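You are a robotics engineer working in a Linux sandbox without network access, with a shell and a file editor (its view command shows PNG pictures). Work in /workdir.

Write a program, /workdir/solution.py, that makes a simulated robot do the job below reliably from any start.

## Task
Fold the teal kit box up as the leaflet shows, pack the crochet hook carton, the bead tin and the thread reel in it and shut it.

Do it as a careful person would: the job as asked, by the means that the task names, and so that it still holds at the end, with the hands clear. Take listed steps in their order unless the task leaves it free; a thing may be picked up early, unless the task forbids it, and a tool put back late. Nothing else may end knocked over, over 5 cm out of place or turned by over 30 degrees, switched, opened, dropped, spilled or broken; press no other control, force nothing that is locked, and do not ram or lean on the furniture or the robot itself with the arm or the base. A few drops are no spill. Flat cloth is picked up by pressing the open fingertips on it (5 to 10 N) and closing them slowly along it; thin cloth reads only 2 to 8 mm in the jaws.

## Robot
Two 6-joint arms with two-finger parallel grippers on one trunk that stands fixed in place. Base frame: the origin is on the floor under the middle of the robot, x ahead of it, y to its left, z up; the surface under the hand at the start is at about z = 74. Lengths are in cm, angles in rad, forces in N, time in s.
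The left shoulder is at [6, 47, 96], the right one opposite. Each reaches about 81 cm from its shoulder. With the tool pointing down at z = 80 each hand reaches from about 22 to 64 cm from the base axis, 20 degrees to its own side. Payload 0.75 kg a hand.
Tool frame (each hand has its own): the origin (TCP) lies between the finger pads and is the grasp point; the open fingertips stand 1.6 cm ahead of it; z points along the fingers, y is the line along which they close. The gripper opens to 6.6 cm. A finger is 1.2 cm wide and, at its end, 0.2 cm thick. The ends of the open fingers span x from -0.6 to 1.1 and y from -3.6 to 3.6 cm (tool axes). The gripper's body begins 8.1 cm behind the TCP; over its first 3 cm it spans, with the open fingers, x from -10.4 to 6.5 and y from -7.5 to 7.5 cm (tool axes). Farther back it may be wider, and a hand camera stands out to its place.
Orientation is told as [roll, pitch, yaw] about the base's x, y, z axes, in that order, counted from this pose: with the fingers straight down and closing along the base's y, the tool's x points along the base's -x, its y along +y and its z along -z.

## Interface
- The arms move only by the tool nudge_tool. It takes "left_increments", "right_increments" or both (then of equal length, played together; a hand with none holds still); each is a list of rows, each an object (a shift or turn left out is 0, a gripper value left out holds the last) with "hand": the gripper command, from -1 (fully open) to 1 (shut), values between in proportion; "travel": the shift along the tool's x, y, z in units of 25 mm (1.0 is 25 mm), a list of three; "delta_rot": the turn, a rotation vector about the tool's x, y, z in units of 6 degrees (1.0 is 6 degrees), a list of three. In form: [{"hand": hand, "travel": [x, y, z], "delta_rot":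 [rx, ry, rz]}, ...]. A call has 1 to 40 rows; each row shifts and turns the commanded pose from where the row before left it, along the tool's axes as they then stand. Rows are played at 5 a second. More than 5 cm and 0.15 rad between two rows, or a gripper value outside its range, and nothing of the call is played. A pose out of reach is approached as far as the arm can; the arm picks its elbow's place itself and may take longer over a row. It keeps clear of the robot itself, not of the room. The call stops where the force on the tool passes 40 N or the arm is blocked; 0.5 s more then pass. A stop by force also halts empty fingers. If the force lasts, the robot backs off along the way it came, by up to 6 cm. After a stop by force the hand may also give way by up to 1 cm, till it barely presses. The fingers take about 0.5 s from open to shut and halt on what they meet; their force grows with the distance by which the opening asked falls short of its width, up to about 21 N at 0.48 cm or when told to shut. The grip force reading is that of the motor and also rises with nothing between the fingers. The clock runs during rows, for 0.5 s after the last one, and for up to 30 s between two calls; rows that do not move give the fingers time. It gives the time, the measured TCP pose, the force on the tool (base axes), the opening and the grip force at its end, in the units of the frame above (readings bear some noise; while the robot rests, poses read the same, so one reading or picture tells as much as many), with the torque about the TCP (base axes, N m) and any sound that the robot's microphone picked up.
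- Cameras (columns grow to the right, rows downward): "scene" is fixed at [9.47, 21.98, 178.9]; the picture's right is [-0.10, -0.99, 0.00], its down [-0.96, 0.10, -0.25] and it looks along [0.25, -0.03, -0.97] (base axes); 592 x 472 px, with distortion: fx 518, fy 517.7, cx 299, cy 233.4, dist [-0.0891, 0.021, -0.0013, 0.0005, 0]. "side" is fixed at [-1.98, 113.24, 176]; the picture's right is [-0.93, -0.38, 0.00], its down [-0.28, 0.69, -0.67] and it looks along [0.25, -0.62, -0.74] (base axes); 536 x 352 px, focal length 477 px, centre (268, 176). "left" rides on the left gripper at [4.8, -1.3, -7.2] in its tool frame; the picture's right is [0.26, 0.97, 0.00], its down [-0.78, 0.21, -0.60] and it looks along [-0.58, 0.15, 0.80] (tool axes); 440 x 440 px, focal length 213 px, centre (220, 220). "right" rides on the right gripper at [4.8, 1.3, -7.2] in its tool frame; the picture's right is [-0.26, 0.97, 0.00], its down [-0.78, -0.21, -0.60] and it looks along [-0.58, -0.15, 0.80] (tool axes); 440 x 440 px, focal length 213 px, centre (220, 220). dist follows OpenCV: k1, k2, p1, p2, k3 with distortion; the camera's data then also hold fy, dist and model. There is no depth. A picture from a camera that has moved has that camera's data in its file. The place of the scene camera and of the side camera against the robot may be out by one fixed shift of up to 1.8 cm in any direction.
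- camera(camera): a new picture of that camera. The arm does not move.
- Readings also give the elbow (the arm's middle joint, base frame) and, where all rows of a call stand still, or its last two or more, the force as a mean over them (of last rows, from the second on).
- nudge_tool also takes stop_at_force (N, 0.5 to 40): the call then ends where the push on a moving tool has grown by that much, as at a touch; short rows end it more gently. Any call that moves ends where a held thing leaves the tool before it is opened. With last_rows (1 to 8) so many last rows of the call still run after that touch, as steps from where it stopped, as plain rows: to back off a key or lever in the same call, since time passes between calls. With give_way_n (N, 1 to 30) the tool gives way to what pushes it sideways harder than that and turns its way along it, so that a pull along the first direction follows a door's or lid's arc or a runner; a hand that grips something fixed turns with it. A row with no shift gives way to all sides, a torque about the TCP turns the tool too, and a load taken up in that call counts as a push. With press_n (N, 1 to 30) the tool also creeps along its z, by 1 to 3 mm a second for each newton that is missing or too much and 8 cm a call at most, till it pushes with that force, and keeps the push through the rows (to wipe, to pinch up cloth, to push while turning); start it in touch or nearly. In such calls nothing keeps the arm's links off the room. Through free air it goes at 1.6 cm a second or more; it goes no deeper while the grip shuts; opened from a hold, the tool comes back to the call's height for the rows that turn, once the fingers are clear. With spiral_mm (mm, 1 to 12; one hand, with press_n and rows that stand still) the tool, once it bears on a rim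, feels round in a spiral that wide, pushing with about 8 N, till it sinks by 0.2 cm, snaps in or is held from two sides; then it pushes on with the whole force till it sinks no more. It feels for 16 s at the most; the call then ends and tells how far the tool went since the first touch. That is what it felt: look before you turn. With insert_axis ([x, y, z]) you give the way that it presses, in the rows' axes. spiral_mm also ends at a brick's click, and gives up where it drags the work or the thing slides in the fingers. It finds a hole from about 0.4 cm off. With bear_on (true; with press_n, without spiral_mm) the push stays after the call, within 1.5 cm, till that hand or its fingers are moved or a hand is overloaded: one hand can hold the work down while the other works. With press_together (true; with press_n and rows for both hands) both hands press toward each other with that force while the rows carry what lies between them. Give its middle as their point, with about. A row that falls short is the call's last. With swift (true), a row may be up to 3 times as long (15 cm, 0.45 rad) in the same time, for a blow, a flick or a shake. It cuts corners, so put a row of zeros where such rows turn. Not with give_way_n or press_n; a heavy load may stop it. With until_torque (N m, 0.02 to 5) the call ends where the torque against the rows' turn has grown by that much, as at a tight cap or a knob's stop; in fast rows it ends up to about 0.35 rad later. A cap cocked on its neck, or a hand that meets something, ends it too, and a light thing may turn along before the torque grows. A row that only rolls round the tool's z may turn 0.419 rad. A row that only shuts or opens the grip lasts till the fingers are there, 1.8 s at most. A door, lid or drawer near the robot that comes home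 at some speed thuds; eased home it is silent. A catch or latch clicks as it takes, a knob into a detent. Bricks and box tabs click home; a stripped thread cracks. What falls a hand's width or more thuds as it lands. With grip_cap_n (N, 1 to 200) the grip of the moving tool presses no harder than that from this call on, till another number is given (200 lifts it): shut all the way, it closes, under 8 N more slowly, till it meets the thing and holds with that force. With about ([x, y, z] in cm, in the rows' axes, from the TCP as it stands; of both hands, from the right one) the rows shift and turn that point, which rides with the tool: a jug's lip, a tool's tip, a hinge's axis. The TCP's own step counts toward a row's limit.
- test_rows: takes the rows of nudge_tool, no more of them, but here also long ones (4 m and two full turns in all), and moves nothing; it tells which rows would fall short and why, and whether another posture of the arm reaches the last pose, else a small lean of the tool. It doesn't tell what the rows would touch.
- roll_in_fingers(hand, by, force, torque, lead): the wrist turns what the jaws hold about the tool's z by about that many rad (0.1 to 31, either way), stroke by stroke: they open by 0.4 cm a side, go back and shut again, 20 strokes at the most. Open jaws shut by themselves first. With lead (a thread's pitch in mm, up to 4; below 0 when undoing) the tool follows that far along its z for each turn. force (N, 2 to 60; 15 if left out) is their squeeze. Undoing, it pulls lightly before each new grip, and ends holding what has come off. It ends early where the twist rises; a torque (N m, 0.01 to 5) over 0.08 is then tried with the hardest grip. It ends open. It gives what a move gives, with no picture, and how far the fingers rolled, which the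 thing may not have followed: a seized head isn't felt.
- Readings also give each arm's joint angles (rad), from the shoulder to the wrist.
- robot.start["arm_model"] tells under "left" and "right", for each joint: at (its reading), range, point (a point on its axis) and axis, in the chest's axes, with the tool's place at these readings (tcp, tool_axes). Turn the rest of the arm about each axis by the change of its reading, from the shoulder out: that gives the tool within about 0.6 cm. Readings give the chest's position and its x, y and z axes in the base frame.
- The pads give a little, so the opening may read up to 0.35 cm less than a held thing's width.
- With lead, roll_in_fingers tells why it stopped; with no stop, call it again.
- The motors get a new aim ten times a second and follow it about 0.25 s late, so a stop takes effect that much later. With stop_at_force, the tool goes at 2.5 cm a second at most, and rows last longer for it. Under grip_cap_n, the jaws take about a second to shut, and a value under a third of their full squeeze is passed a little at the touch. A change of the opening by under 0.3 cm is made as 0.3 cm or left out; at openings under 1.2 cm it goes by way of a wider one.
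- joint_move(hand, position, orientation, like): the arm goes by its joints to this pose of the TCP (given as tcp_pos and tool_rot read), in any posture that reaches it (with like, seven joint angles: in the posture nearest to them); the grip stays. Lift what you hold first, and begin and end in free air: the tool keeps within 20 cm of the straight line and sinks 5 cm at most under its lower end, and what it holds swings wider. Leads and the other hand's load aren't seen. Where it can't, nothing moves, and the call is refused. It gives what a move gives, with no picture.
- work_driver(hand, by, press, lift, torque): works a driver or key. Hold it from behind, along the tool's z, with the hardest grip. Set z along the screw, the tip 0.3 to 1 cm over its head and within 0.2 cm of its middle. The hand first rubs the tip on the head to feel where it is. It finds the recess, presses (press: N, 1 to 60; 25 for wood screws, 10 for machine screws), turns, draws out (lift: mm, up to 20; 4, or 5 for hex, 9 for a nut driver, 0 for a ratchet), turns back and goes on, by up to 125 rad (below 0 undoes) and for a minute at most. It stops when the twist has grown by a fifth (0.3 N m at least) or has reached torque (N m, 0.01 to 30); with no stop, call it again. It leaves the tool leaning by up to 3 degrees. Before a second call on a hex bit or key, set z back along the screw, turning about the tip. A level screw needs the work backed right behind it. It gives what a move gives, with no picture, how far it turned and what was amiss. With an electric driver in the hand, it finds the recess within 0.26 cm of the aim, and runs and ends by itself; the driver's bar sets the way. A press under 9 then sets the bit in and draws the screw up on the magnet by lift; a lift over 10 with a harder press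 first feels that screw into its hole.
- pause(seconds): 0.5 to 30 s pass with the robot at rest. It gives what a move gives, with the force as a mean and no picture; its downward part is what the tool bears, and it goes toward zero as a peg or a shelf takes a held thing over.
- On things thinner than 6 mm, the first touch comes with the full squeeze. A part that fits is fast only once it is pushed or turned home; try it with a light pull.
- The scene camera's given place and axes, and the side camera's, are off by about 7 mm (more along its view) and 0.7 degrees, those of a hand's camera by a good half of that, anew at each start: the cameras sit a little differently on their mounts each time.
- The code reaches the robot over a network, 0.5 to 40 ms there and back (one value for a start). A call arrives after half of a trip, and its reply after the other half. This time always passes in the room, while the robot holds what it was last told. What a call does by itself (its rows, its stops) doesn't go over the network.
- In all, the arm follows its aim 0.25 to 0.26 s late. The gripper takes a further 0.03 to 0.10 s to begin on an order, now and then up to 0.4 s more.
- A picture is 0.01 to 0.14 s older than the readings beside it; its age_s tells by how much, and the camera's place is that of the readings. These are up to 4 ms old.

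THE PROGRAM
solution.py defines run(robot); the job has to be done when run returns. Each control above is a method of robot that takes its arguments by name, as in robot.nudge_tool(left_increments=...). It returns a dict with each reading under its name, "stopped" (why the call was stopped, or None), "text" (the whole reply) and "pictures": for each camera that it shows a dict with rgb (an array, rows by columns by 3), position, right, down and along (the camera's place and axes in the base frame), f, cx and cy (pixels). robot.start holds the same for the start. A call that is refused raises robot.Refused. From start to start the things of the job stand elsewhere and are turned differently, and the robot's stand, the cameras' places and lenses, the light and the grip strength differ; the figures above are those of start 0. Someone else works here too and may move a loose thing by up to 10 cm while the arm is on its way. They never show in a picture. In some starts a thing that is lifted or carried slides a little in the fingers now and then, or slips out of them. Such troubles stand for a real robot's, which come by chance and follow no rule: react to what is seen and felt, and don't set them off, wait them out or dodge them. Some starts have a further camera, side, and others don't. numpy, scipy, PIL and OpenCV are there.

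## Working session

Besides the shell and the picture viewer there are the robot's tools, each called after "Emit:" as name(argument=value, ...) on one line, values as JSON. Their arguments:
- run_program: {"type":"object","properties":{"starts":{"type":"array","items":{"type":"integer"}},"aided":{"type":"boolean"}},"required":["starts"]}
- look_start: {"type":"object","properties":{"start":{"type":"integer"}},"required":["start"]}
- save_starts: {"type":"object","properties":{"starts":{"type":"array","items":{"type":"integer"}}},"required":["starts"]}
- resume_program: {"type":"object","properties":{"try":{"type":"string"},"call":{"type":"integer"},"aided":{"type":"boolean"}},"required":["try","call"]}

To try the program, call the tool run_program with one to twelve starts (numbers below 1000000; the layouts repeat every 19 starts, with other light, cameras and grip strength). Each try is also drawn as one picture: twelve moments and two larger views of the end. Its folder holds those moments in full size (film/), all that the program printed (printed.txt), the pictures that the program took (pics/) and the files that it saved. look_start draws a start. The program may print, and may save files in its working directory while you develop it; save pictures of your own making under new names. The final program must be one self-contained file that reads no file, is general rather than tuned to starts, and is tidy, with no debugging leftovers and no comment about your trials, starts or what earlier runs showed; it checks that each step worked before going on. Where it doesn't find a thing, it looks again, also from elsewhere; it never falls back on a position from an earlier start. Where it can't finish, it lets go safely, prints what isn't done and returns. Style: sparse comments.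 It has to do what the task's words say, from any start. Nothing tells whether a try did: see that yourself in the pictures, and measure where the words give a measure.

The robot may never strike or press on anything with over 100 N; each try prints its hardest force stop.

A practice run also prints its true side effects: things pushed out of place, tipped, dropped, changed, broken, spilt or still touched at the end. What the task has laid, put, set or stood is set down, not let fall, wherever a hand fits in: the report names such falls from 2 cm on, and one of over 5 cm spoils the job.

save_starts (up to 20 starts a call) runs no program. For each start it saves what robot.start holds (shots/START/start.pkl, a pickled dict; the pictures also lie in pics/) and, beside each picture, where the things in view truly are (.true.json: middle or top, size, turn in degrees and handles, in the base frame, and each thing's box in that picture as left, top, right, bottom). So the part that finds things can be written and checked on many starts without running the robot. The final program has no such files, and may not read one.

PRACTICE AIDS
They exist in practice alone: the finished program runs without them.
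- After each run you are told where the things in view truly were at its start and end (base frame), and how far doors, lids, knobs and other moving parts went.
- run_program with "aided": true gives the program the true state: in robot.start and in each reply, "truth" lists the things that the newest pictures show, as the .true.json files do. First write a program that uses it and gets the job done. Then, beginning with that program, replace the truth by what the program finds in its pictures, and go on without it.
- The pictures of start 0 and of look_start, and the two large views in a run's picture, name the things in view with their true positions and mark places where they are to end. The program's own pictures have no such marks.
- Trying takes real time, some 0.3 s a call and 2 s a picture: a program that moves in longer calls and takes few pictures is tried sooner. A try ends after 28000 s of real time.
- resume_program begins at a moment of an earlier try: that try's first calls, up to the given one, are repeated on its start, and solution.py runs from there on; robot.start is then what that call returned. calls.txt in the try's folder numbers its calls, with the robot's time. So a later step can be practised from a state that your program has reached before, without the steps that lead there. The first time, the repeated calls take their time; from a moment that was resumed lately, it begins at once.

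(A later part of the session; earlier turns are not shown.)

```bash
cd /workdir && cat src/h_job.py dev.py mk.py mock.py rl.py
```

```text
# ---------------------------------------------------------------- the job

PACKED = {'tin': (-3.8, -1.9), 'reel': (3.8, -2.1), 'carton': (0, 4)}


class Job(Folder):
    def make_room(self):
        self.clear_way(FOLDING_PLACE)

    def fold_first_side(self):
        self.fold_flap('near side' if self.box.point(-8.6, 1)[0] > 30 else 'far side', 86)

    def fold_second_side(self):
        self.slide_box(FOLDING_PLACE, 1.5)
        self.fold_flap(min('near side', 'far side', key=self.angle), 86)

    def crease_inner_wall(self):
        self.slide_box(FOLDING_PLACE, 2.5)
        self.fold_flap('inner', 20)

    def bring_to_right_hand(self):
        self.clear_way(PACKING_PLACE)
        self.slide_box(PACKING_PLACE)

    def fold_wings(self):
        self.hands.stow('left')
        self.slide_box(PACKING_PLACE, 1.8)
        for name in ('near wing', 'far wing'):
            self.fold_flap(name, 86, 1.3)

    def fold_lid_flap(self):
        self.fold_flap('flap', 76, 1.6)

    def pack(self):
        box = self.box
        self.hands.stow('left')
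        for name, place in PACKED.items():
            for _ in range(4):
                goal = Spot(box.point(*place)[:2], box['yaw'])
                if np.linalg.norm(self.things[name].xy - goal.xy) < .8:
                    break
                self.carry('right', name, goal, in_box=True)
                self.look_closely('right', name)

    STEPS = (('find the blank', Bench.calibrate), ('make room', make_room), ('fold one side', fold_first_side),
             ('fold the other side', fold_second_side), ('crease the inner wall', crease_inner_wall),
             ('move the box', bring_to_right_hand), ('fold the front ears', Folder.fold_front_ears),
             ('lock the front wall', Folder.fold_front), ('fold the back ears', Folder.fold_back_ears),
             ('fold the wings', fold_wings), ('fold the flap', fold_lid_flap), ('raise the back wall', Folder.crease_back),
             ('pack the things', pack), ('shut the lid', Folder.shut))

    def let_go(self):
        """Opens both hands where they are and lifts them clear."""
        hands = self.hands
        hands.pressing.clear()
        for hand in SHOULDER:
            try:
                here = hands.pose(hand)._replace(gap=min(OPEN, hands.gap(hand) + 1.5))
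                hands.move(hand, here, here, raised(hand, here, 10), cap=200)
            except (Setback, hands.robot.Refused):
                hands.resync(hand)

    def attempt(self, step):
        for tries_left in (2, 1, 0):
            try:
                return step(self)
            except (Setback, self.hands.robot.Refused) as trouble:
                if not tries_left:
                    raise Failure(trouble)
                self.let_go()

    def work(self, first=0):
        for n, (_, step) in list(enumerate(self.STEPS))[first:]:
            try:
                self.attempt(step)
            except Failure as trouble:
                print(f'Stopped, as {trouble}. Not done: {", ".join(name for name, _ in self.STEPS[n:])}.')
                self.let_go()
                break
        try:
            self.stow_both()
        except (Setback, self.hands.robot.Refused) as trouble:
            print(f'The hands are not stowed: {trouble}.')


def run(robot):
    Job(robot).work()


# ================================================================ dev layer
import pickle, traceback, glob, time
DEV = dict(resume=None, first=0, last=99, verbose=0)
#OPTS
NAMES={'left side':'near side','right side':'far side','left front ear':'near front ear','right front ear':'far front ear','left back ear':'near back ear','right back ear':'far back ear','front wall':'front','wall top':'top','inner wall':'inner','back wall':'back','lid':'lid','lid flap':'flap','left lid wing':'near wing','right lid wing':'far wing','crochet hook carton':'carton','bead tin':'tin','thread reel':'reel','box':'box'}
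def short(k): return {'flap':'fl','front':'fw','back':'bw','inner':'iw'}.get(k) or ''.join(w[0] for w in k.split())
class Spy:
    def __init__(s,robot): s.r=robot; s.start=robot.start; s.Refused=robot.Refused; s.n=0; s.log=[]; s.T={}; s.text=[]; s.job=None; s.tag=''; s.take(robot.start)
    def take(s,r):
        for t in r.get('truth') or []:
            k=t['name'].replace('teal kit box ','').replace('teal kit ','')
            if k in NAMES: s.T[NAMES[k]]=dict(t,n=s.n)
        e=dict(r,n=s.n,tag=s.tag); e.pop('pictures',None); s.log.append(e)
    def say(s,*a): s.text.append('%3d '%s.n+' '.join(map(str,a)))
    def angles(s,fresh=False):
        if 'box' not in s.T: return ''
        b=s.T['box']; return ' '.join('%s=%.0f'%(short(k),s.T[k]['now']) for k in FOLDS if k in s.T and abs(s.T[k]['now'])>.5 and (not fresh or s.T[k]['n']==s.n))+' box %s %s t%s'%(b['centre'],b['yaw'],b['tilt'])
    def nudge_tool(s,**k):
        s.n+=1
        try: r=s.r.nudge_tool(**k)
        except s.Refused as e: s.say('REFUSED',e); raise
        s.take(r); H=s.job.hands; keep=H.reading; H.reading=r; out=''
        for a in SHOULDER:
            if a+'_increments' in k:
                tip=about(UP,-s.job.box['yaw'])@(H.tip(a)-s.job.box.point(0,0)); out+=' %s%d (%.2f %.2f %.2f) g%.2f/%.0f F%s'%(a[0].upper(),len(k[a+'_increments']),*tip,r[a+'_finger_gap'],r[a+'_gripper_force'],np.round(r[a+'_contact_force']).astype(int).tolist())
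        H.reading=keep
        extra=[l[:110] for l in r['text'].split('\n') if not l.startswith(('left_','right_','chest','time_s','left joints','right joints','stops so far'))]
        s.say('  .',s.tag,out,s.angles(1),*(['>>']+extra if extra else [])); return r
    def camera(s,camera):
        s.n+=1; r=s.r.camera(camera=camera); s.take(r)
        s.log[-1].update(camera=camera,data={k:v for k,v in r['pictures'][camera].items() if k!='rgb'},state=s.job.box.state.copy(),P=s.job.box.P.copy(),joints=s.job.hands.joints(camera) if camera in SHOULDER else None); return r
    def pause(s,seconds): s.n+=1; r=s.r.pause(seconds=seconds); s.take(r); return r
def traced(cls,name):
    f=getattr(cls,name)
    def g(self,*a,**k):
        old=SPY.tag; SPY.tag=name
        if name not in ('travel','stow'): SPY.say(name,*[np.round(x,1).tolist() if isinstance(x,np.ndarray) else x for x in a if isinstance(x,(str,int,float,np.ndarray,Spot))])
        try: return f(self,*a,**k)
        except Setback as e:
            if not getattr(e,'said',0): SPY.say('SETBACK',name,e); e.said=1; SPY.trouble.append('%d %s: %s'%(SPY.n,name,e))
            raise
        finally: SPY.tag=old
    setattr(cls,name,g)
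for c,names in ((Hands,'travel'),(Bench,'slide_box carry find_things'),(Folder,'lever_up overbend twist_ear roll_front_over press_home sweep_ear bear_on_front hold_down bring_lid_over tuck_flap')):
    for n in names.split():
        if hasattr(c,n): traced(c,n)
_observe=Tracker.observe
def observe(self,picture,guesses=({},)):
    loose=[k for k in FOLDS if self.spread(k)>2]; ok=_observe(self,picture,guesses); T=SPY.T
    e='' if 'box' not in T else 'd(%.2f %.2f %.1f) '%(self['x']-T['box']['centre'][0],self['y']-T['box']['centre'][1],self['yaw']-T['box']['yaw'])
    SPY.say('  SEE' if ok else '  BLIND',picture.camera[0],'q%.2f %.2f %.0f'%self.quality,'(%.1f %.1f %.0f)'%(self['x'],self['y'],self['yaw']),e+' '.join('%s %.0f~%.0f%s'%(short(k),self[k],self.spread(k),'[%.0f]'%T[k]['now'] if k in T else '') for k in loose)); return ok
Tracker.observe=observe
_note=Bench.note_things
def note(self,picture,names=KINDS,*a):
    shown=_note(self,picture,names,*a); SPY.say('  THINGS',picture.camera[0],*['%s %s h%.0f %s'%(n,self.things[n].xy.round(1),self.things[n].heading,(self.things[n].xy-SPY.T[n]['centre'][:2]).round(1) if n in SPY.T else '') if n in shown else n+' UNSEEN' for n in names]); return shown
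Bench.note_things=note
_attempt=Job.attempt
def attempt(self,step):
    k=[s for _,s in self.STEPS].index(step); H=self.hands; H.robot=None
    SPY.marks[k]=SPY.n,pickle.dumps((self.box.state,self.box.P,self.box.mounts,{n:tuple(s) for n,s in self.things.items()},{a:tuple(w) for a,w in H.command.items()},{a:tuple(w) for a,w in H.aim.items()},H.load,H.lag,H.clear,{k:v for k,v in H.reading.items() if k!='pictures'},SPY.T)); H.robot=SPY
    if k>DEV['last']: raise KeyboardInterrupt
    SPY.say('==',k,self.STEPS[k][0]); n=SPY.n
    try: return _attempt(self,step)
    finally: SPY.say('-- calls',SPY.n-n,SPY.angles()); SPY.summary.append('%d@%d'%(k,n))
Job.attempt=attempt
def run(robot):
    global SPY
    SPY=Spy(robot); SPY.marks={}; SPY.summary=[]; SPY.trouble=[]; job=SPY.job=Job.__new__(Job); t0=time.time()
    if DEV['resume']:
        H=job.hands=Hands.__new__(Hands); B=job.box=Tracker(); H.robot,H.tracker,H.pressing,H.heard=SPY,B,{},''
        SPY.n,blob=pickle.load(open(glob.glob('/workdir/runs/%s/marks.pkl'%DEV['resume'])[0],'rb'))[DEV['first']]
        B.state,B.P,B.mounts,things,cmd,aim,H.load,H.lag,H.clear,H.reading,SPY.T=pickle.loads(blob)
        job.things={n:Spot(*s) for n,s in things.items()}; H.command={a:Way(*w) for a,w in cmd.items()}; H.aim={a:Way(*w) for a,w in aim.items()}
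    else: job.__init__(SPY)
    try: job.work(DEV['first'])
    except KeyboardInterrupt: pass
    except Exception: print(traceback.format_exc()[-900:])
    finally:
        open('trace.txt','w').write('\n'.join(SPY.text)+'\n'); pickle.dump(SPY.log,open('log.pkl','wb')); pickle.dump(SPY.marks,open('marks.pkl','wb'))
        print(' '.join(SPY.summary),'calls',SPY.n,'%.0fs'%(time.time()-t0)); print('; '.join(SPY.trouble)[:500]); print(SPY.angles())
#!/usr/bin/env python3
"""./mk.py final | ./mk.py [last=K] [resume=RUN first=K] [extra=file.py]"""
import sys,glob,pickle
src=''.join(open(f).read().rstrip('\n')+'\n\n\n' for f in sorted(glob.glob('/workdir/src/[a-z]_*.py'))).rstrip('\n')+'\n'
if sys.argv[1:]!=['final']:
    o=dict(a.split('=') for a in sys.argv[1:]); extra=open(o.pop('extra')).read() if 'extra' in o else ''
    o={k:int(v) if v.isdigit() and k!='resume' else v for k,v in o.items()}
    src+=open('/workdir/dev.py').read().replace('#OPTS','DEV.update(%r)'%o)+extra
    if 'resume' in o: print('resume at call',pickle.load(open(glob.glob('/workdir/runs/%s/marks.pkl'%o['resume'])[0],'rb'))[o['first']][0])
compile(src,'solution.py','exec'); open('/workdir/solution.py','w').write(src); print(src.count('\n'),'lines')
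"""Kinematic dry run of solution.py: perfect arms, folds follow a script. python3 mock.py START.."""
import sys,runpy,pickle,numpy as np,data
from scipy.spatial import cKDTree
from dry import hull,BODY
from xlib import R_of,rpy_of,rv2R,A,SH
S={-d['run']:d for d in data.shots() if d['cam']=='scene'}
for k in map(int,sys.argv[1:]):
    g=runpy.run_path('solution.py')['run'].__globals__; s=S[k]['s']; T=S[k]['T']
    g['friction_band']=lambda q:(np.zeros(6),np.zeros(6)); g['wind_up']=lambda *a:np.zeros(6)
    class M:
        class Refused(Exception): pass
        def __init__(m):
            m.start=dict(S[k]['r']); m.p={a:(np.array(m.start[a+'_tcp_pos']),R_of(m.start[a+'_tool_rot'])) for a in SH}; m.g={a:6.6 for a in SH}; m.t=0; m.block=0; m.times={}
        def nudge_tool(m,left_increments=None,right_increments=None,**kw):
            rows={'left':left_increments,'right':right_increments}; n=max(len(v or []) for v in rows.values()); dm=zm=99; xm=-99
            assert not(left_increments and right_increments) or len(left_increments)==len(right_increments)
            for i in range(n):
                for a,v in rows.items():
                    if not v: continue
                    r=v[i]; p,R=m.p[a]; m.p[a]=(p+R@A(*r['travel'])*2.5,R@rv2R(A(*r['delta_rot'])*np.radians(6)))
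                    if 'hand' in r: m.g[a]=max((1-r['hand'])*3.3,m.block)
                H={a:hull(a,*m.p[a],m.g[a]) for a in SH}
                if np.linalg.norm(m.p['left'][0]-m.p['right'][0])<40: dm=min(dm,cKDTree(H['left']).query(H['right'],distance_upper_bound=8)[0].min())
                zm=min(zm,min((BODY[a]@m.p[a][1].T+m.p[a][0])[:,2].min() for a in SH)-74)
                h=H['left']; h=h[np.abs(h[:,1]-s['y']-7)<23]
                if len(h): xm=max(xm,(h[:,0]-.27*(h[:,2]-74)).max()-LEAF)
            m.t+=n*.2+.5; sp=g['SPY']
            if dm<3.3: print('[%d %s clear %.1f]'%(sp.n,sp.tag,dm),end='')
            if zm<.6: print('[%d %s low %.1f]'%(sp.n,sp.tag,zm),end='')
            if xm>0: print('[%d %s leaflet %.1f]'%(sp.n,sp.tag,xm),end='')
            r=dict(stopped=None,text='time_s',heard='')
            for a in SH: r.update({a+'_tcp_pos':list(m.p[a][0]),a+'_tool_rot':list(rpy_of(m.p[a][1])),a+'_finger_gap':m.g[a],a+'_gripper_force':0,a+'_contact_force':[0,0,0]})
            return r
        def camera(m,camera): return dict(pictures={camera:S[k]['r']['pictures'][camera]},text='')
        def pause(m,seconds): return m.nudge_tool([{'travel':[0,0,0],'delta_rot':[0,0,0]}])
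    LEAF=max(55,(np.vstack([p.outline for p in g['PANELS'].values()])@rv2R([0,0,np.radians(s['yaw'])])[:2,:2].T)[:,0].max()+s['x']+2)
    m=M(); Tr=g['Tracker']; B=g['Bench']; F=g['Folder']
    def search(t,*a):
        for n in ('x','y','yaw'): t.expect(n,s[n],.1)
    def observe(t,*a):
        for n in g['FOLDS']: t.expect(n,t[n],.1)
        return True
    Tr.search=search; Tr.observe=observe; Tr.fit_fingertips=lambda *a:0
    def note(b,p,names=g['KINDS'],*a):
        for n,mm in (('tin','bead tin'),('reel','thread reel'),('carton','crochet hook carton')): b.things.setdefault(n,g['Spot'](A(*T[mm]['centre'][:2]),T[mm]['yaw']))
        return set(names)
    B.note_things=note
    def wrap(c,name,before=None,after=None):
        f=getattr(c,name)
        def w(self,*a,**kw):
            before and before(self,*a); r=f(self,*a,**kw); after and after(self,*a); return r
        setattr(c,name,w)
    wrap(B,'carry',lambda b,h,n,*a:setattr(m,'block',g['KINDS'][n].width-.1),lambda b,*a:setattr(m,'block',0))
    wrap(F,'lever_up',after=lambda b,n:b.box.expect(n,b.box[n]+(8 if b.box[n]<25 else 25),1))
    wrap(F,'overbend',after=lambda b,n,*a:b.box.expect(n,78,1))
    F.skim=lambda b,c,p,r,f:-1.3
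    wrap(F,'press_home',after=lambda b,*a:setattr(b.hands,'heard','click'))
    wrap(g['Job'],'attempt',after=lambda b,st:m.times.update({st.__name__:round(m.t)}))
    print('== start',k); g['run'](m)
from core import *
class Run:
    def __init__(s,run):
        s.dir=sorted(glob.glob('/workdir/runs/%s*'%run))[-1]; s.L=pickle.load(open(s.dir+'/log.pkl','rb')); s.marks=pickle.load(open(s.dir+'/marks.pkl','rb'))
        m=pickle.loads(s.marks[max(s.marks)][1]); s.mounts,s.clear=m[2],m[8]; s.shots={r['n']:r for r in s.L if 'camera' in r}
        s.files=dict(zip(s.shots,[f for f in sorted(glob.glob(s.dir+'/pics/*.png')) if '/000_' not in f][-len(s.shots):]))
    def picture(s,n):
        r=s.shots[n]; return Picture(r['camera'],dict(r['data'],rgb=cv2.imread(s.files[n])[...,::-1].copy()),r['joints'],s.clear.get(r['camera'],1))
    def tracker(s,n):
        T=Tracker(); T.mounts=s.mounts; T.state,T.P=s.shots[n]['state'].copy(),s.shots[n]['P'].copy(); return T
    def truth(s,n):
        T={}
        for r in s.L:
            if r['n']<=n:
                for t in r.get('truth') or []: T[t['name'].replace('teal kit box ','').replace('teal kit ','')]=dict(t,n=r['n'])
        return data.state_of(T)
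if __name__=='__main__':
    import sys
    from montage import montage
    R=Run(sys.argv[1]); ims=[]; N=[int(a) for a in sys.argv[3:]]
    for n in N:
        p,T=R.picture(n),R.tracker(n)
        if p.camera in SHOULDER: ok=T.observe(p); print(n,ok,np.round(T.quality,2))
        im=overlay(T,p,1.5 if 0 else 1); ims.append(im[::-1,::-1].copy() if p.camera in SHOULDER else im)
    montage(ims,'v/m.png',int(sys.argv[2]),1.0 if len(N)>3 else 1.3,list(map(str,N)))
```

```bash
cd /workdir && ./mk.py
```

```text
1584 lines
```

Emit:
run_program(starts=[8,4,1,12], aided=true)

```text
start 8: the program ran to its end; ended at 794 s after 369 calls; force stops 1, the hardest at 42 N; side effects: none; picture: runs/050_start8/film.png
truly, at the start (base frame, cm): teal kit box middle [44.6, 20.3, 74.1], turned 4.0 degrees; crochet hook carton middle [44.6, -14.8, 74.8], turned -8.0 degrees; teal kit box inside top [44.6, 20.4, 74.2], turned 4.0 degrees; bead tin middle [28.6, -8.7, 74.9], turned -98.0 degrees; thread reel middle [32.6, -1.0, 74.9], turned -67.0 degrees; teal kit box left side middle [33.3, 19.5, 74.1], turned to -0.0 degrees (shut 90.0, open 0.0); teal kit box left front ear middle [34.2, 8.3, 74.1], turned to -0.0 degrees (shut 90.0, open 0.0); teal kit box front wall middle [45.5, 9.2, 74.1], turned to -0.0 degrees (shut 90.0, open 0.0); teal kit box left back ear middle [32.5, 30.5, 74.1], turned to 0.0 degrees (shut 90.0, open 0.0); teal kit box wall top middle [45.7, 6.3, 74.1], turned to -0.0 degrees (shut 90.0, open 0.0); teal kit box inner wall middle [45.9, 3.4, 74.1], turned to -0.0 degrees (shut 90.0, open 0.0); teal kit box back wall middle [43.7, 31.5, 74.1], turned to -0.0 degrees (shut 90.0, open 0.0); teal kit box right side middle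 [55.9, 21.2, 74.1], turned to -0.0 degrees (shut 90.0, open 0.0); teal kit box right front ear middle [56.7, 10.1, 74.1], turned to -0.0 degrees (shut 90.0, open 0.0); teal kit box left lid wing middle [32.5, 41.8, 74.1], turned to 0.0 degrees (shut 90.0, open 0.0); teal kit box right back ear middle [55.0, 32.3, 74.1], turned to 0.0 degrees (shut 90.0, open 0.0)
truly, at the end (base frame, cm): teal kit box middle [30.8, 18.0, 74.1], turned 4.0 degrees; crochet hook carton middle [50.6, -14.6, 74.8], turned 89.0 degrees; teal kit box inside top [30.8, 18.1, 74.2], turned 4.0 degrees; bead tin middle [32.6, -24.2, 74.9], turned -108.0 degrees; thread reel middle [50.5, -27.2, 74.9], turned -107.0 degrees; teal kit box lid middle [29.3, 39.9, 74.1], turned to 0.0 degrees (shut 90.0, open 0.0); teal kit box lid flap middle [28.6, 50.2, 74.1], turned to 0.0 degrees (shut 90.0, open 0.0); teal kit box left lid wing middle [18.9, 39.5, 74.1], turned to 0.1 degrees (shut 90.0, open 0.0); teal kit box right lid wing middle [39.6, 40.9, 74.1], turned to 0.3 degrees (shut 90.0, open 0.0); teal kit box left back ear middle [20.1, 28.3, 76.4], turned to -7.8 degrees (shut 90.0, open 0.0); teal kit box back wall middle [30.0, 29.1, 74.1], turned to -0.0 degrees (shut 90.0, open 0.0); teal kit box right back ear middle [41.1, 29.8, 75.2], turned to 0.6 degrees (shut 90.0, open 0.0); teal kit box left side middle [21.2, 17.3, 76.6], turned to 68.0 degrees (shut 90.0, open 0.0); teal kit box right side middle [41.9, 18.7, 75.2], turned to 24.1 degrees (shut 90.0, open 0.0); cone seat middle [40.0, -78.0, 75.1], turned -90.0 degrees; teal kit box left front ear middle [21.6, 6.2, 76.4], turned to -7.6 degrees (shut 90.0, open 0.0)
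truly, parts that move: teal kit box left side turns from 90 (shut) to 0 (open) degrees: -0 at the start, -0 to 151.1 on the way, 68 at the end; teal kit box left front ear turns from 90 (shut) to 0 (open) degrees: -0 at the start, -30.5 to -0 on the way, -7.6 at the end; teal kit box front wall turns from 90 (shut) to 0 (open) degrees: -0 at the start, -0 to 0.7 on the way, 0.3 at the end; teal kit box left back ear turns from 90 (shut) to 0 (open) degrees: 0 at the start, -30.5 to 0.1 on the way, -7.8 at the end; teal kit box wall top turns from 90 (shut) to 0 (open) degrees: -0 at the start, -0.1 to -0 on the way, -0.1 at the end; teal kit box inner wall turns from 90 (shut) to 0 (open) degrees: -0 at the start, -0.1 to -0 on the way, -0.1 at the end; teal kit box back wall turns from 90 (shut) to 0 (open) degrees: -0 at the start, -0.1 to 0.3 on the way, -0 at the end; teal kit box right side turns from 90 (shut) to 0 (open) degrees: -0 at the start, -0 to 133.9 on the way, 24.1 at the end
Stopped, as the box does not slide to its place. Not done: crease the inner wall, move the box, fold the front ears, lock the front wall, fold the back ears, fold the wings, fold the flap, raise the back wall, pack the things, shut the lid.
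0@0 1@37 2@70 3@111 4@196 calls 369 1378s
264 slide_box: the box does not slide to its place; 319 travel: the left arm was held up; 365 slide_box: the box does not slide to its place
ns=68 nfe=-8 nbe=-8 fs=24 fbe=1 box [30.8, 18.0, 74.1] 4.0 t0

start 4: the program ran to its end; ended at 921 s after 444 calls; force stops 3, the hardest at 40 N; side effects: none; picture: runs/050_start4/film.png
truly, at the start (base frame, cm): teal kit box middle [43.5, 23.8, 74.1], turned -20.0 degrees; crochet hook carton middle [39.6, -14.7, 74.8], turned 4.0 degrees; teal kit box inside top [43.6, 23.9, 74.2], turned -20.0 degrees; bead tin middle [33.0, -0.7, 74.9], turned -108.0 degrees; thread reel middle [46.8, -2.3, 74.9], turned -85.0 degrees; teal kit box back wall middle [47.3, 34.3, 74.1], turned to -0.0 degrees (shut 90.0, open 0.0); teal kit box left back ear middle [36.7, 38.1, 74.1], turned to 0.0 degrees (shut 90.0, open 0.0); teal kit box lid middle [51.0, 44.5, 74.1], turned to 0.0 degrees (shut 90.0, open 0.0); teal kit box right back ear middle [57.9, 30.4, 74.1], turned to 0.0 degrees (shut 90.0, open 0.0); teal kit box left side middle [32.9, 27.7, 74.1], turned to -0.0 degrees (shut 90.0, open 0.0); teal kit box left lid wing middle [41.4, 48.4, 74.1], turned to 0.0 degrees (shut 90.0, open 0.0); teal kit box right side middle [54.2, 20.0, 74.1], turned to -0.0 degrees (shut 90.0, open 0.0); teal kit box right lid wing middle [60.9, 41.3, 74.1], turned to 0.0 degrees (shut 90.0, open 0.0); teal kit box front wall middle [39.7, 13.3, 74.1], turned to -0.0 degrees (shut 90.0, open 0.0); teal kit box lid flap middle [54.5, 54.2, 74.1], turned to 0.0 degrees (shut 90.0, open 0.0); teal kit box left front ear middle [29.1, 17.2, 74.1], turned to -0.0 degrees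 (shut 90.0, open 0.0)
truly, at the end (base frame, cm): teal kit box middle [39.7, 1.2, 74.1], turned 0.0 degrees; crochet hook carton middle [52.5, -14.3, 74.8], turned 82.0 degrees; teal kit box inside top [39.7, 1.3, 74.2], turned 0.0 degrees; bead tin middle [33.1, -23.4, 74.9], turned -117.0 degrees; thread reel middle [51.0, -27.4, 74.9], turned -128.0 degrees; teal kit box lid flap middle [39.5, 33.6, 74.1], turned to 0.2 degrees (shut 90.0, open 0.0); teal kit box left lid wing middle [29.2, 23.5, 74.1], turned to 0.2 degrees (shut 90.0, open 0.0); teal kit box lid middle [39.6, 23.2, 74.1], turned to 0.0 degrees (shut 90.0, open 0.0); small bead cup middle [49.0, -63.5, 75.3], turned -90.0 degrees; teal kit box right lid wing middle [50.0, 23.6, 74.1], turned to 0.6 degrees (shut 90.0, open 0.0); teal kit box inner wall middle [39.7, -15.4, 75.4], turned to 29.3 degrees (shut 90.0, open 0.0); teal kit box left back ear middle [30.0, 12.1, 76.8], turned to -20.8 degrees (shut 90.0, open 0.0); teal kit box left front ear middle [30.0, -9.8, 76.8], turned to -20.7 degrees (shut 90.0, open 0.0); cone seat middle [45.0, -73.0, 75.1], turned -90.0 degrees; teal kit box wall top middle [39.7, -12.9, 74.1], turned to 0.8 degrees (shut 90.0, open 0.0); teal kit box back wall middle [39.6, 12.4, 74.1], turned to -0.0 degrees (shut 90.0, open 0.0)
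truly, parts that move: teal kit box back wall turns from 90 (shut) to 0 (open) degrees: -0 at the start, -0.3 to 0.3 on the way, -0 at the end; teal kit box left back ear turns from 90 (shut) to 0 (open) degrees: 0 at the start, -47.2 to 0.3 on the way, -20.8 at the end; teal kit box lid turns from 90 (shut) to 0 (open) degrees: 0 at the start, -0.3 to 0.2 on the way, 0 at the end; teal kit box right back ear turns from 90 (shut) to 0 (open) degrees: 0 at the start, -26.2 to 0.3 on the way, -10.4 at the end; teal kit box left side turns from 90 (shut) to 0 (open) degrees: -0 at the start, -0 to 154.6 on the way, 89.3 at the end; teal kit box left lid wing turns from 90 (shut) to 0 (open) degrees: 0 at the start, 0 to 0.2 on the way, 0.2 at the end; teal kit box right side turns from 90 (shut) to 0 (open) degrees: -0 at the start, -0 to 148.2 on the way, 82.9 at the end; teal kit box right lid wing turns from 90 (shut) to 0 (open) degrees: 0 at the start, 0 to 0.6 on the way, 0.6 at the end
Stopped, as the box does not slide to its place. Not done: move the box, fold the front ears, lock the front wall, fold the back ears, fold the wings, fold the flap, raise the back wall, pack the things, shut the lid.
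0@0 1@37 2@88 3@147 4@221 5@275 calls 444 1649s
64 carry: the reel did not stay in the grip; 333 slide_box: the box does not slide to its place; 385 slide_box: the box does not slide to its place; 441 slide_box: the box does not slide to its place
t=1 iw=29 ns=89 nfe=-21 nbe=-21 fs=83 fw=1 ffe=-7 fbe=-10 box [39.7, 1.2, 74.1] 0.0 t0

start 1: the program ran to its end; ended at 563 s after 298 calls; force stops 7, the hardest at 40 N; side effects: none; picture: runs/050_start1/film.png
truly, at the start (base frame, cm): teal kit box middle [35.8, 16.9, 74.1], turned 11.0 degrees; crochet hook carton middle [33.2, -21.2, 74.8], turned -4.0 degrees; teal kit box inside top [35.8, 17.0, 74.2], turned 11.0 degrees; bead tin middle [35.0, -11.1, 74.9], turned -81.0 degrees; thread reel middle [45.2, -8.0, 74.9], turned -93.0 degrees; teal kit box left side middle [24.7, 14.8, 74.1], turned to -0.0 degrees (shut 90.0, open 0.0); teal kit box front wall middle [37.9, 5.9, 74.1], turned to -0.0 degrees (shut 90.0, open 0.0); teal kit box inner wall middle [39.0, 0.2, 74.1], turned to -0.0 degrees (shut 90.0, open 0.0); teal kit box left front ear middle [26.8, 3.8, 74.1], turned to -0.0 degrees (shut 90.0, open 0.0); teal kit box wall top middle [38.4, 3.0, 74.1], turned to -0.0 degrees (shut 90.0, open 0.0); teal kit box back wall middle [33.7, 27.9, 74.1], turned to -0.0 degrees (shut 90.0, open 0.0); teal kit box left back ear middle [22.7, 25.7, 74.1], turned to 0.0 degrees (shut 90.0, open 0.0); teal kit box right side middle [46.9, 19.0, 74.1], turned to -0.0 degrees (shut 90.0, open 0.0); teal kit box right front ear middle [49.0, 8.0, 74.1], turned to -0.0 degrees (shut 90.0, open 0.0); teal kit box right back ear middle [44.8, 29.9, 74.1], turned to 0.0 degrees (shut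 90.0, open 0.0); teal kit box lid middle [31.7, 38.5, 74.1], turned to 0.0 degrees (shut 90.0, open 0.0)
truly, at the end (base frame, cm): teal kit box middle [39.9, 0.5, 74.1], turned 2.0 degrees; crochet hook carton middle [51.4, -20.6, 74.8], turned 90.0 degrees; teal kit box inside top [39.9, 0.6, 74.2], turned 2.0 degrees; bead tin middle [35.2, -23.7, 74.9], turned -86.0 degrees; thread reel middle [55.9, -10.1, 74.9], turned -104.0 degrees; teal kit box lid flap middle [38.9, 32.8, 74.1], turned to 0.2 degrees (shut 90.0, open 0.0); teal kit box left front ear middle [29.8, -10.4, 76.7], turned to -36.3 degrees (shut 90.0, open 0.0); teal kit box left lid wing middle [28.8, 22.5, 74.1], turned to 0.3 degrees (shut 90.0, open 0.0); teal kit box lid middle [39.2, 22.4, 74.1], turned to 0.0 degrees (shut 90.0, open 0.0); teal kit box inner wall middle [40.4, -16.2, 75.4], turned to 29.7 degrees (shut 90.0, open 0.0); teal kit box wall top middle [40.3, -13.6, 74.1], turned to 0.1 degrees (shut 90.0, open 0.0); teal kit box front wall middle [40.3, -10.7, 74.1], turned to 0.0 degrees (shut 90.0, open 0.0); teal kit box right lid wing middle [49.6, 23.1, 74.1], turned to 0.3 degrees (shut 90.0, open 0.0); teal kit box left back ear middle [29.1, 10.7, 76.7], turned to -36.7 degrees (shut 90.0, open 0.0); teal kit box left side middle [31.2, 0.2, 76.8], turned to 86.6 degrees (shut 90.0, open 0.0); teal kit box back wall middle [39.6, 11.7, 74.1], turned to -0.0 degrees (shut 90.0, open 0.0)
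truly, parts that move: teal kit box left side turns from 90 (shut) to 0 (open) degrees: -0 at the start, -0 to 162.5 on the way, 86.6 at the end; teal kit box front wall turns from 90 (shut) to 0 (open) degrees: -0 at the start, -0.3 to 0.8 on the way, 0 at the end; teal kit box inner wall turns from 90 (shut) to 0 (open) degrees: -0 at the start, -0.5 to 64.4 on the way, 29.7 at the end; teal kit box left front ear turns from 90 (shut) to 0 (open) degrees: -0 at the start, -73.7 to 0.3 on the way, -36.3 at the end; teal kit box wall top turns from 90 (shut) to 0 (open) degrees: -0 at the start, -0.1 to 9.4 on the way, 0.1 at the end; teal kit box back wall turns from 90 (shut) to 0 (open) degrees: -0 at the start, -0.6 to 0.2 on the way, -0 at the end; teal kit box left back ear turns from 90 (shut) to 0 (open) degrees: 0 at the start, -75.7 to 0.2 on the way, -36.7 at the end; teal kit box right side turns from 90 (shut) to 0 (open) degrees: -0 at the start, -0 to 148.2 on the way, 81.4 at the end
Stopped, as the right arm was held up. Not done: fold the front ears, lock the front wall, fold the back ears, fold the wings, fold the flap, raise the back wall, pack the things, shut the lid.
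The hands are not stowed: the right arm was held up.
0@0 1@37 2@76 3@131 4@190 5@258 6@273 calls 298 1077s
280 twist_ear: a place is beyond the right arm; 285 travel: the right arm was held up; 291 travel: the right arm was held up; 298 travel: the right arm was held up
iw=30 ns=87 nfe=-36 nbe=-37 fs=81 ffe=-7 fbe=-7 box [39.9, 0.5, 74.1] 2.0 t0

start 12: the program ran to its end; ended at 687 s after 361 calls; force stops 6, the hardest at 43 N; side effects: none; picture: runs/050_start12/film.png
truly, at the start (base frame, cm): teal kit box middle [40.7, 21.8, 74.1], turned -29.0 degrees; crochet hook carton middle [37.8, -15.2, 74.8], turned 5.0 degrees; teal kit box inside top [40.8, 21.9, 74.2], turned -29.0 degrees; bead tin middle [33.2, -7.0, 74.9], turned -76.0 degrees; thread reel middle [40.3, -6.9, 74.9], turned -70.0 degrees; teal kit box left side middle [30.9, 27.3, 74.1], turned to -0.0 degrees (shut 90.0, open 0.0); teal kit box front wall middle [35.2, 12.0, 74.1], turned to -0.0 degrees (shut 90.0, open 0.0); teal kit box left front ear middle [25.4, 17.6, 74.1], turned to -0.0 degrees (shut 90.0, open 0.0); teal kit box wall top middle [33.8, 9.5, 74.1], turned to -0.0 degrees (shut 90.0, open 0.0); teal kit box back wall middle [46.2, 31.5, 74.1], turned to -0.0 degrees (shut 90.0, open 0.0); teal kit box left back ear middle [36.4, 37.0, 74.1], turned to 0.0 degrees (shut 90.0, open 0.0); teal kit box inner wall middle [32.4, 7.0, 74.1], turned to -0.0 degrees (shut 90.0, open 0.0); teal kit box right side middle [50.6, 16.2, 74.1], turned to -0.0 degrees (shut 90.0, open 0.0); teal kit box right front ear middle [45.1, 6.5, 74.1], turned to -0.0 degrees (shut 90.0, open 0.0); teal kit box right back ear middle [56.0, 25.9, 74.1], turned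 to 0.0 degrees (shut 90.0, open 0.0); teal kit box lid middle [51.5, 40.9, 74.1], turned to 0.0 degrees (shut 90.0, open 0.0)
truly, at the end (base frame, cm): teal kit box middle [41.5, 1.2, 74.2], turned -17.0 degrees; crochet hook carton middle [52.0, -19.3, 74.8], turned 90.0 degrees; teal kit box inside top [41.5, 1.3, 74.3], turned -17.0 degrees; bead tin middle [33.5, -23.6, 74.9], turned -100.0 degrees; thread reel middle [51.5, -28.5, 74.9], turned -100.0 degrees; teal kit box left lid wing middle [38.0, 25.6, 74.1], turned to 1.1 degrees (shut 90.0, open 0.0); teal kit box lid flap middle [50.9, 32.2, 74.1], turned to 0.4 degrees (shut 90.0, open 0.0); teal kit box left back ear middle [34.9, 14.7, 76.5], turned to -13.9 degrees (shut 90.0, open 0.0); teal kit box lid middle [47.9, 22.2, 74.1], turned to 1.5 degrees (shut 90.0, open 0.0); teal kit box inner wall middle [36.7, -14.7, 75.5], turned to 29.1 degrees (shut 90.0, open 0.0); teal kit box wall top middle [37.4, -12.3, 74.1], turned to 2.2 degrees (shut 90.0, open 0.0); cone seat middle [45.0, -78.0, 75.1], turned -90.0 degrees; teal kit box back wall middle [44.7, 11.9, 74.2], turned to -2.0 degrees (shut 90.0, open 0.0); teal kit box front wall middle [38.2, -9.5, 74.1], turned to 0.5 degrees (shut 90.0, open 0.0)
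truly, parts that move: teal kit box left side turns from 90 (shut) to 0 (open) degrees: -0 at the start, -0 to 157.6 on the way, 69.6 at the end; teal kit box front wall turns from 90 (shut) to 0 (open) degrees: -0 at the start, -0.4 to 3.3 on the way, 0.5 at the end; teal kit box left front ear turns from 90 (shut) to 0 (open) degrees: -0 at the start, -58.1 to 157.4 on the way, 82.5 at the end; teal kit box wall top turns from 90 (shut) to 0 (open) degrees: -0 at the start, -0.1 to 11.8 on the way, 2.2 at the end; teal kit box back wall turns from 90 (shut) to 0 (open) degrees: -0 at the start, -15.3 to 0.4 on the way, -2 at the end; teal kit box left back ear turns from 90 (shut) to 0 (open) degrees: 0 at the start, -58 to 0.1 on the way, -13.9 at the end; teal kit box inner wall turns from 90 (shut) to 0 (open) degrees: -0 at the start, -0.2 to 64.4 on the way, 29.1 at the end; teal kit box right side turns from 90 (shut) to 0 (open) degrees: -0 at the start, -0 to 158.5 on the way, 82.4 at the end
Stopped, as the inner wall has not locked. Not done: lock the front wall, fold the back ears, fold the wings, fold the flap, raise the back wall, pack the things, shut the lid.
0@0 1@35 2@64 3@111 4@219 5@280 6@308 7@339 calls 361 1393s

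t=2 iw=29 bw=-2 l=2 ns=70 nw=1 nfe=82 nbe=-14 fs=82 fw=1 ffe=87 fbe=-25 box [41.5, 1.2, 74.2] -17.0 t0
```

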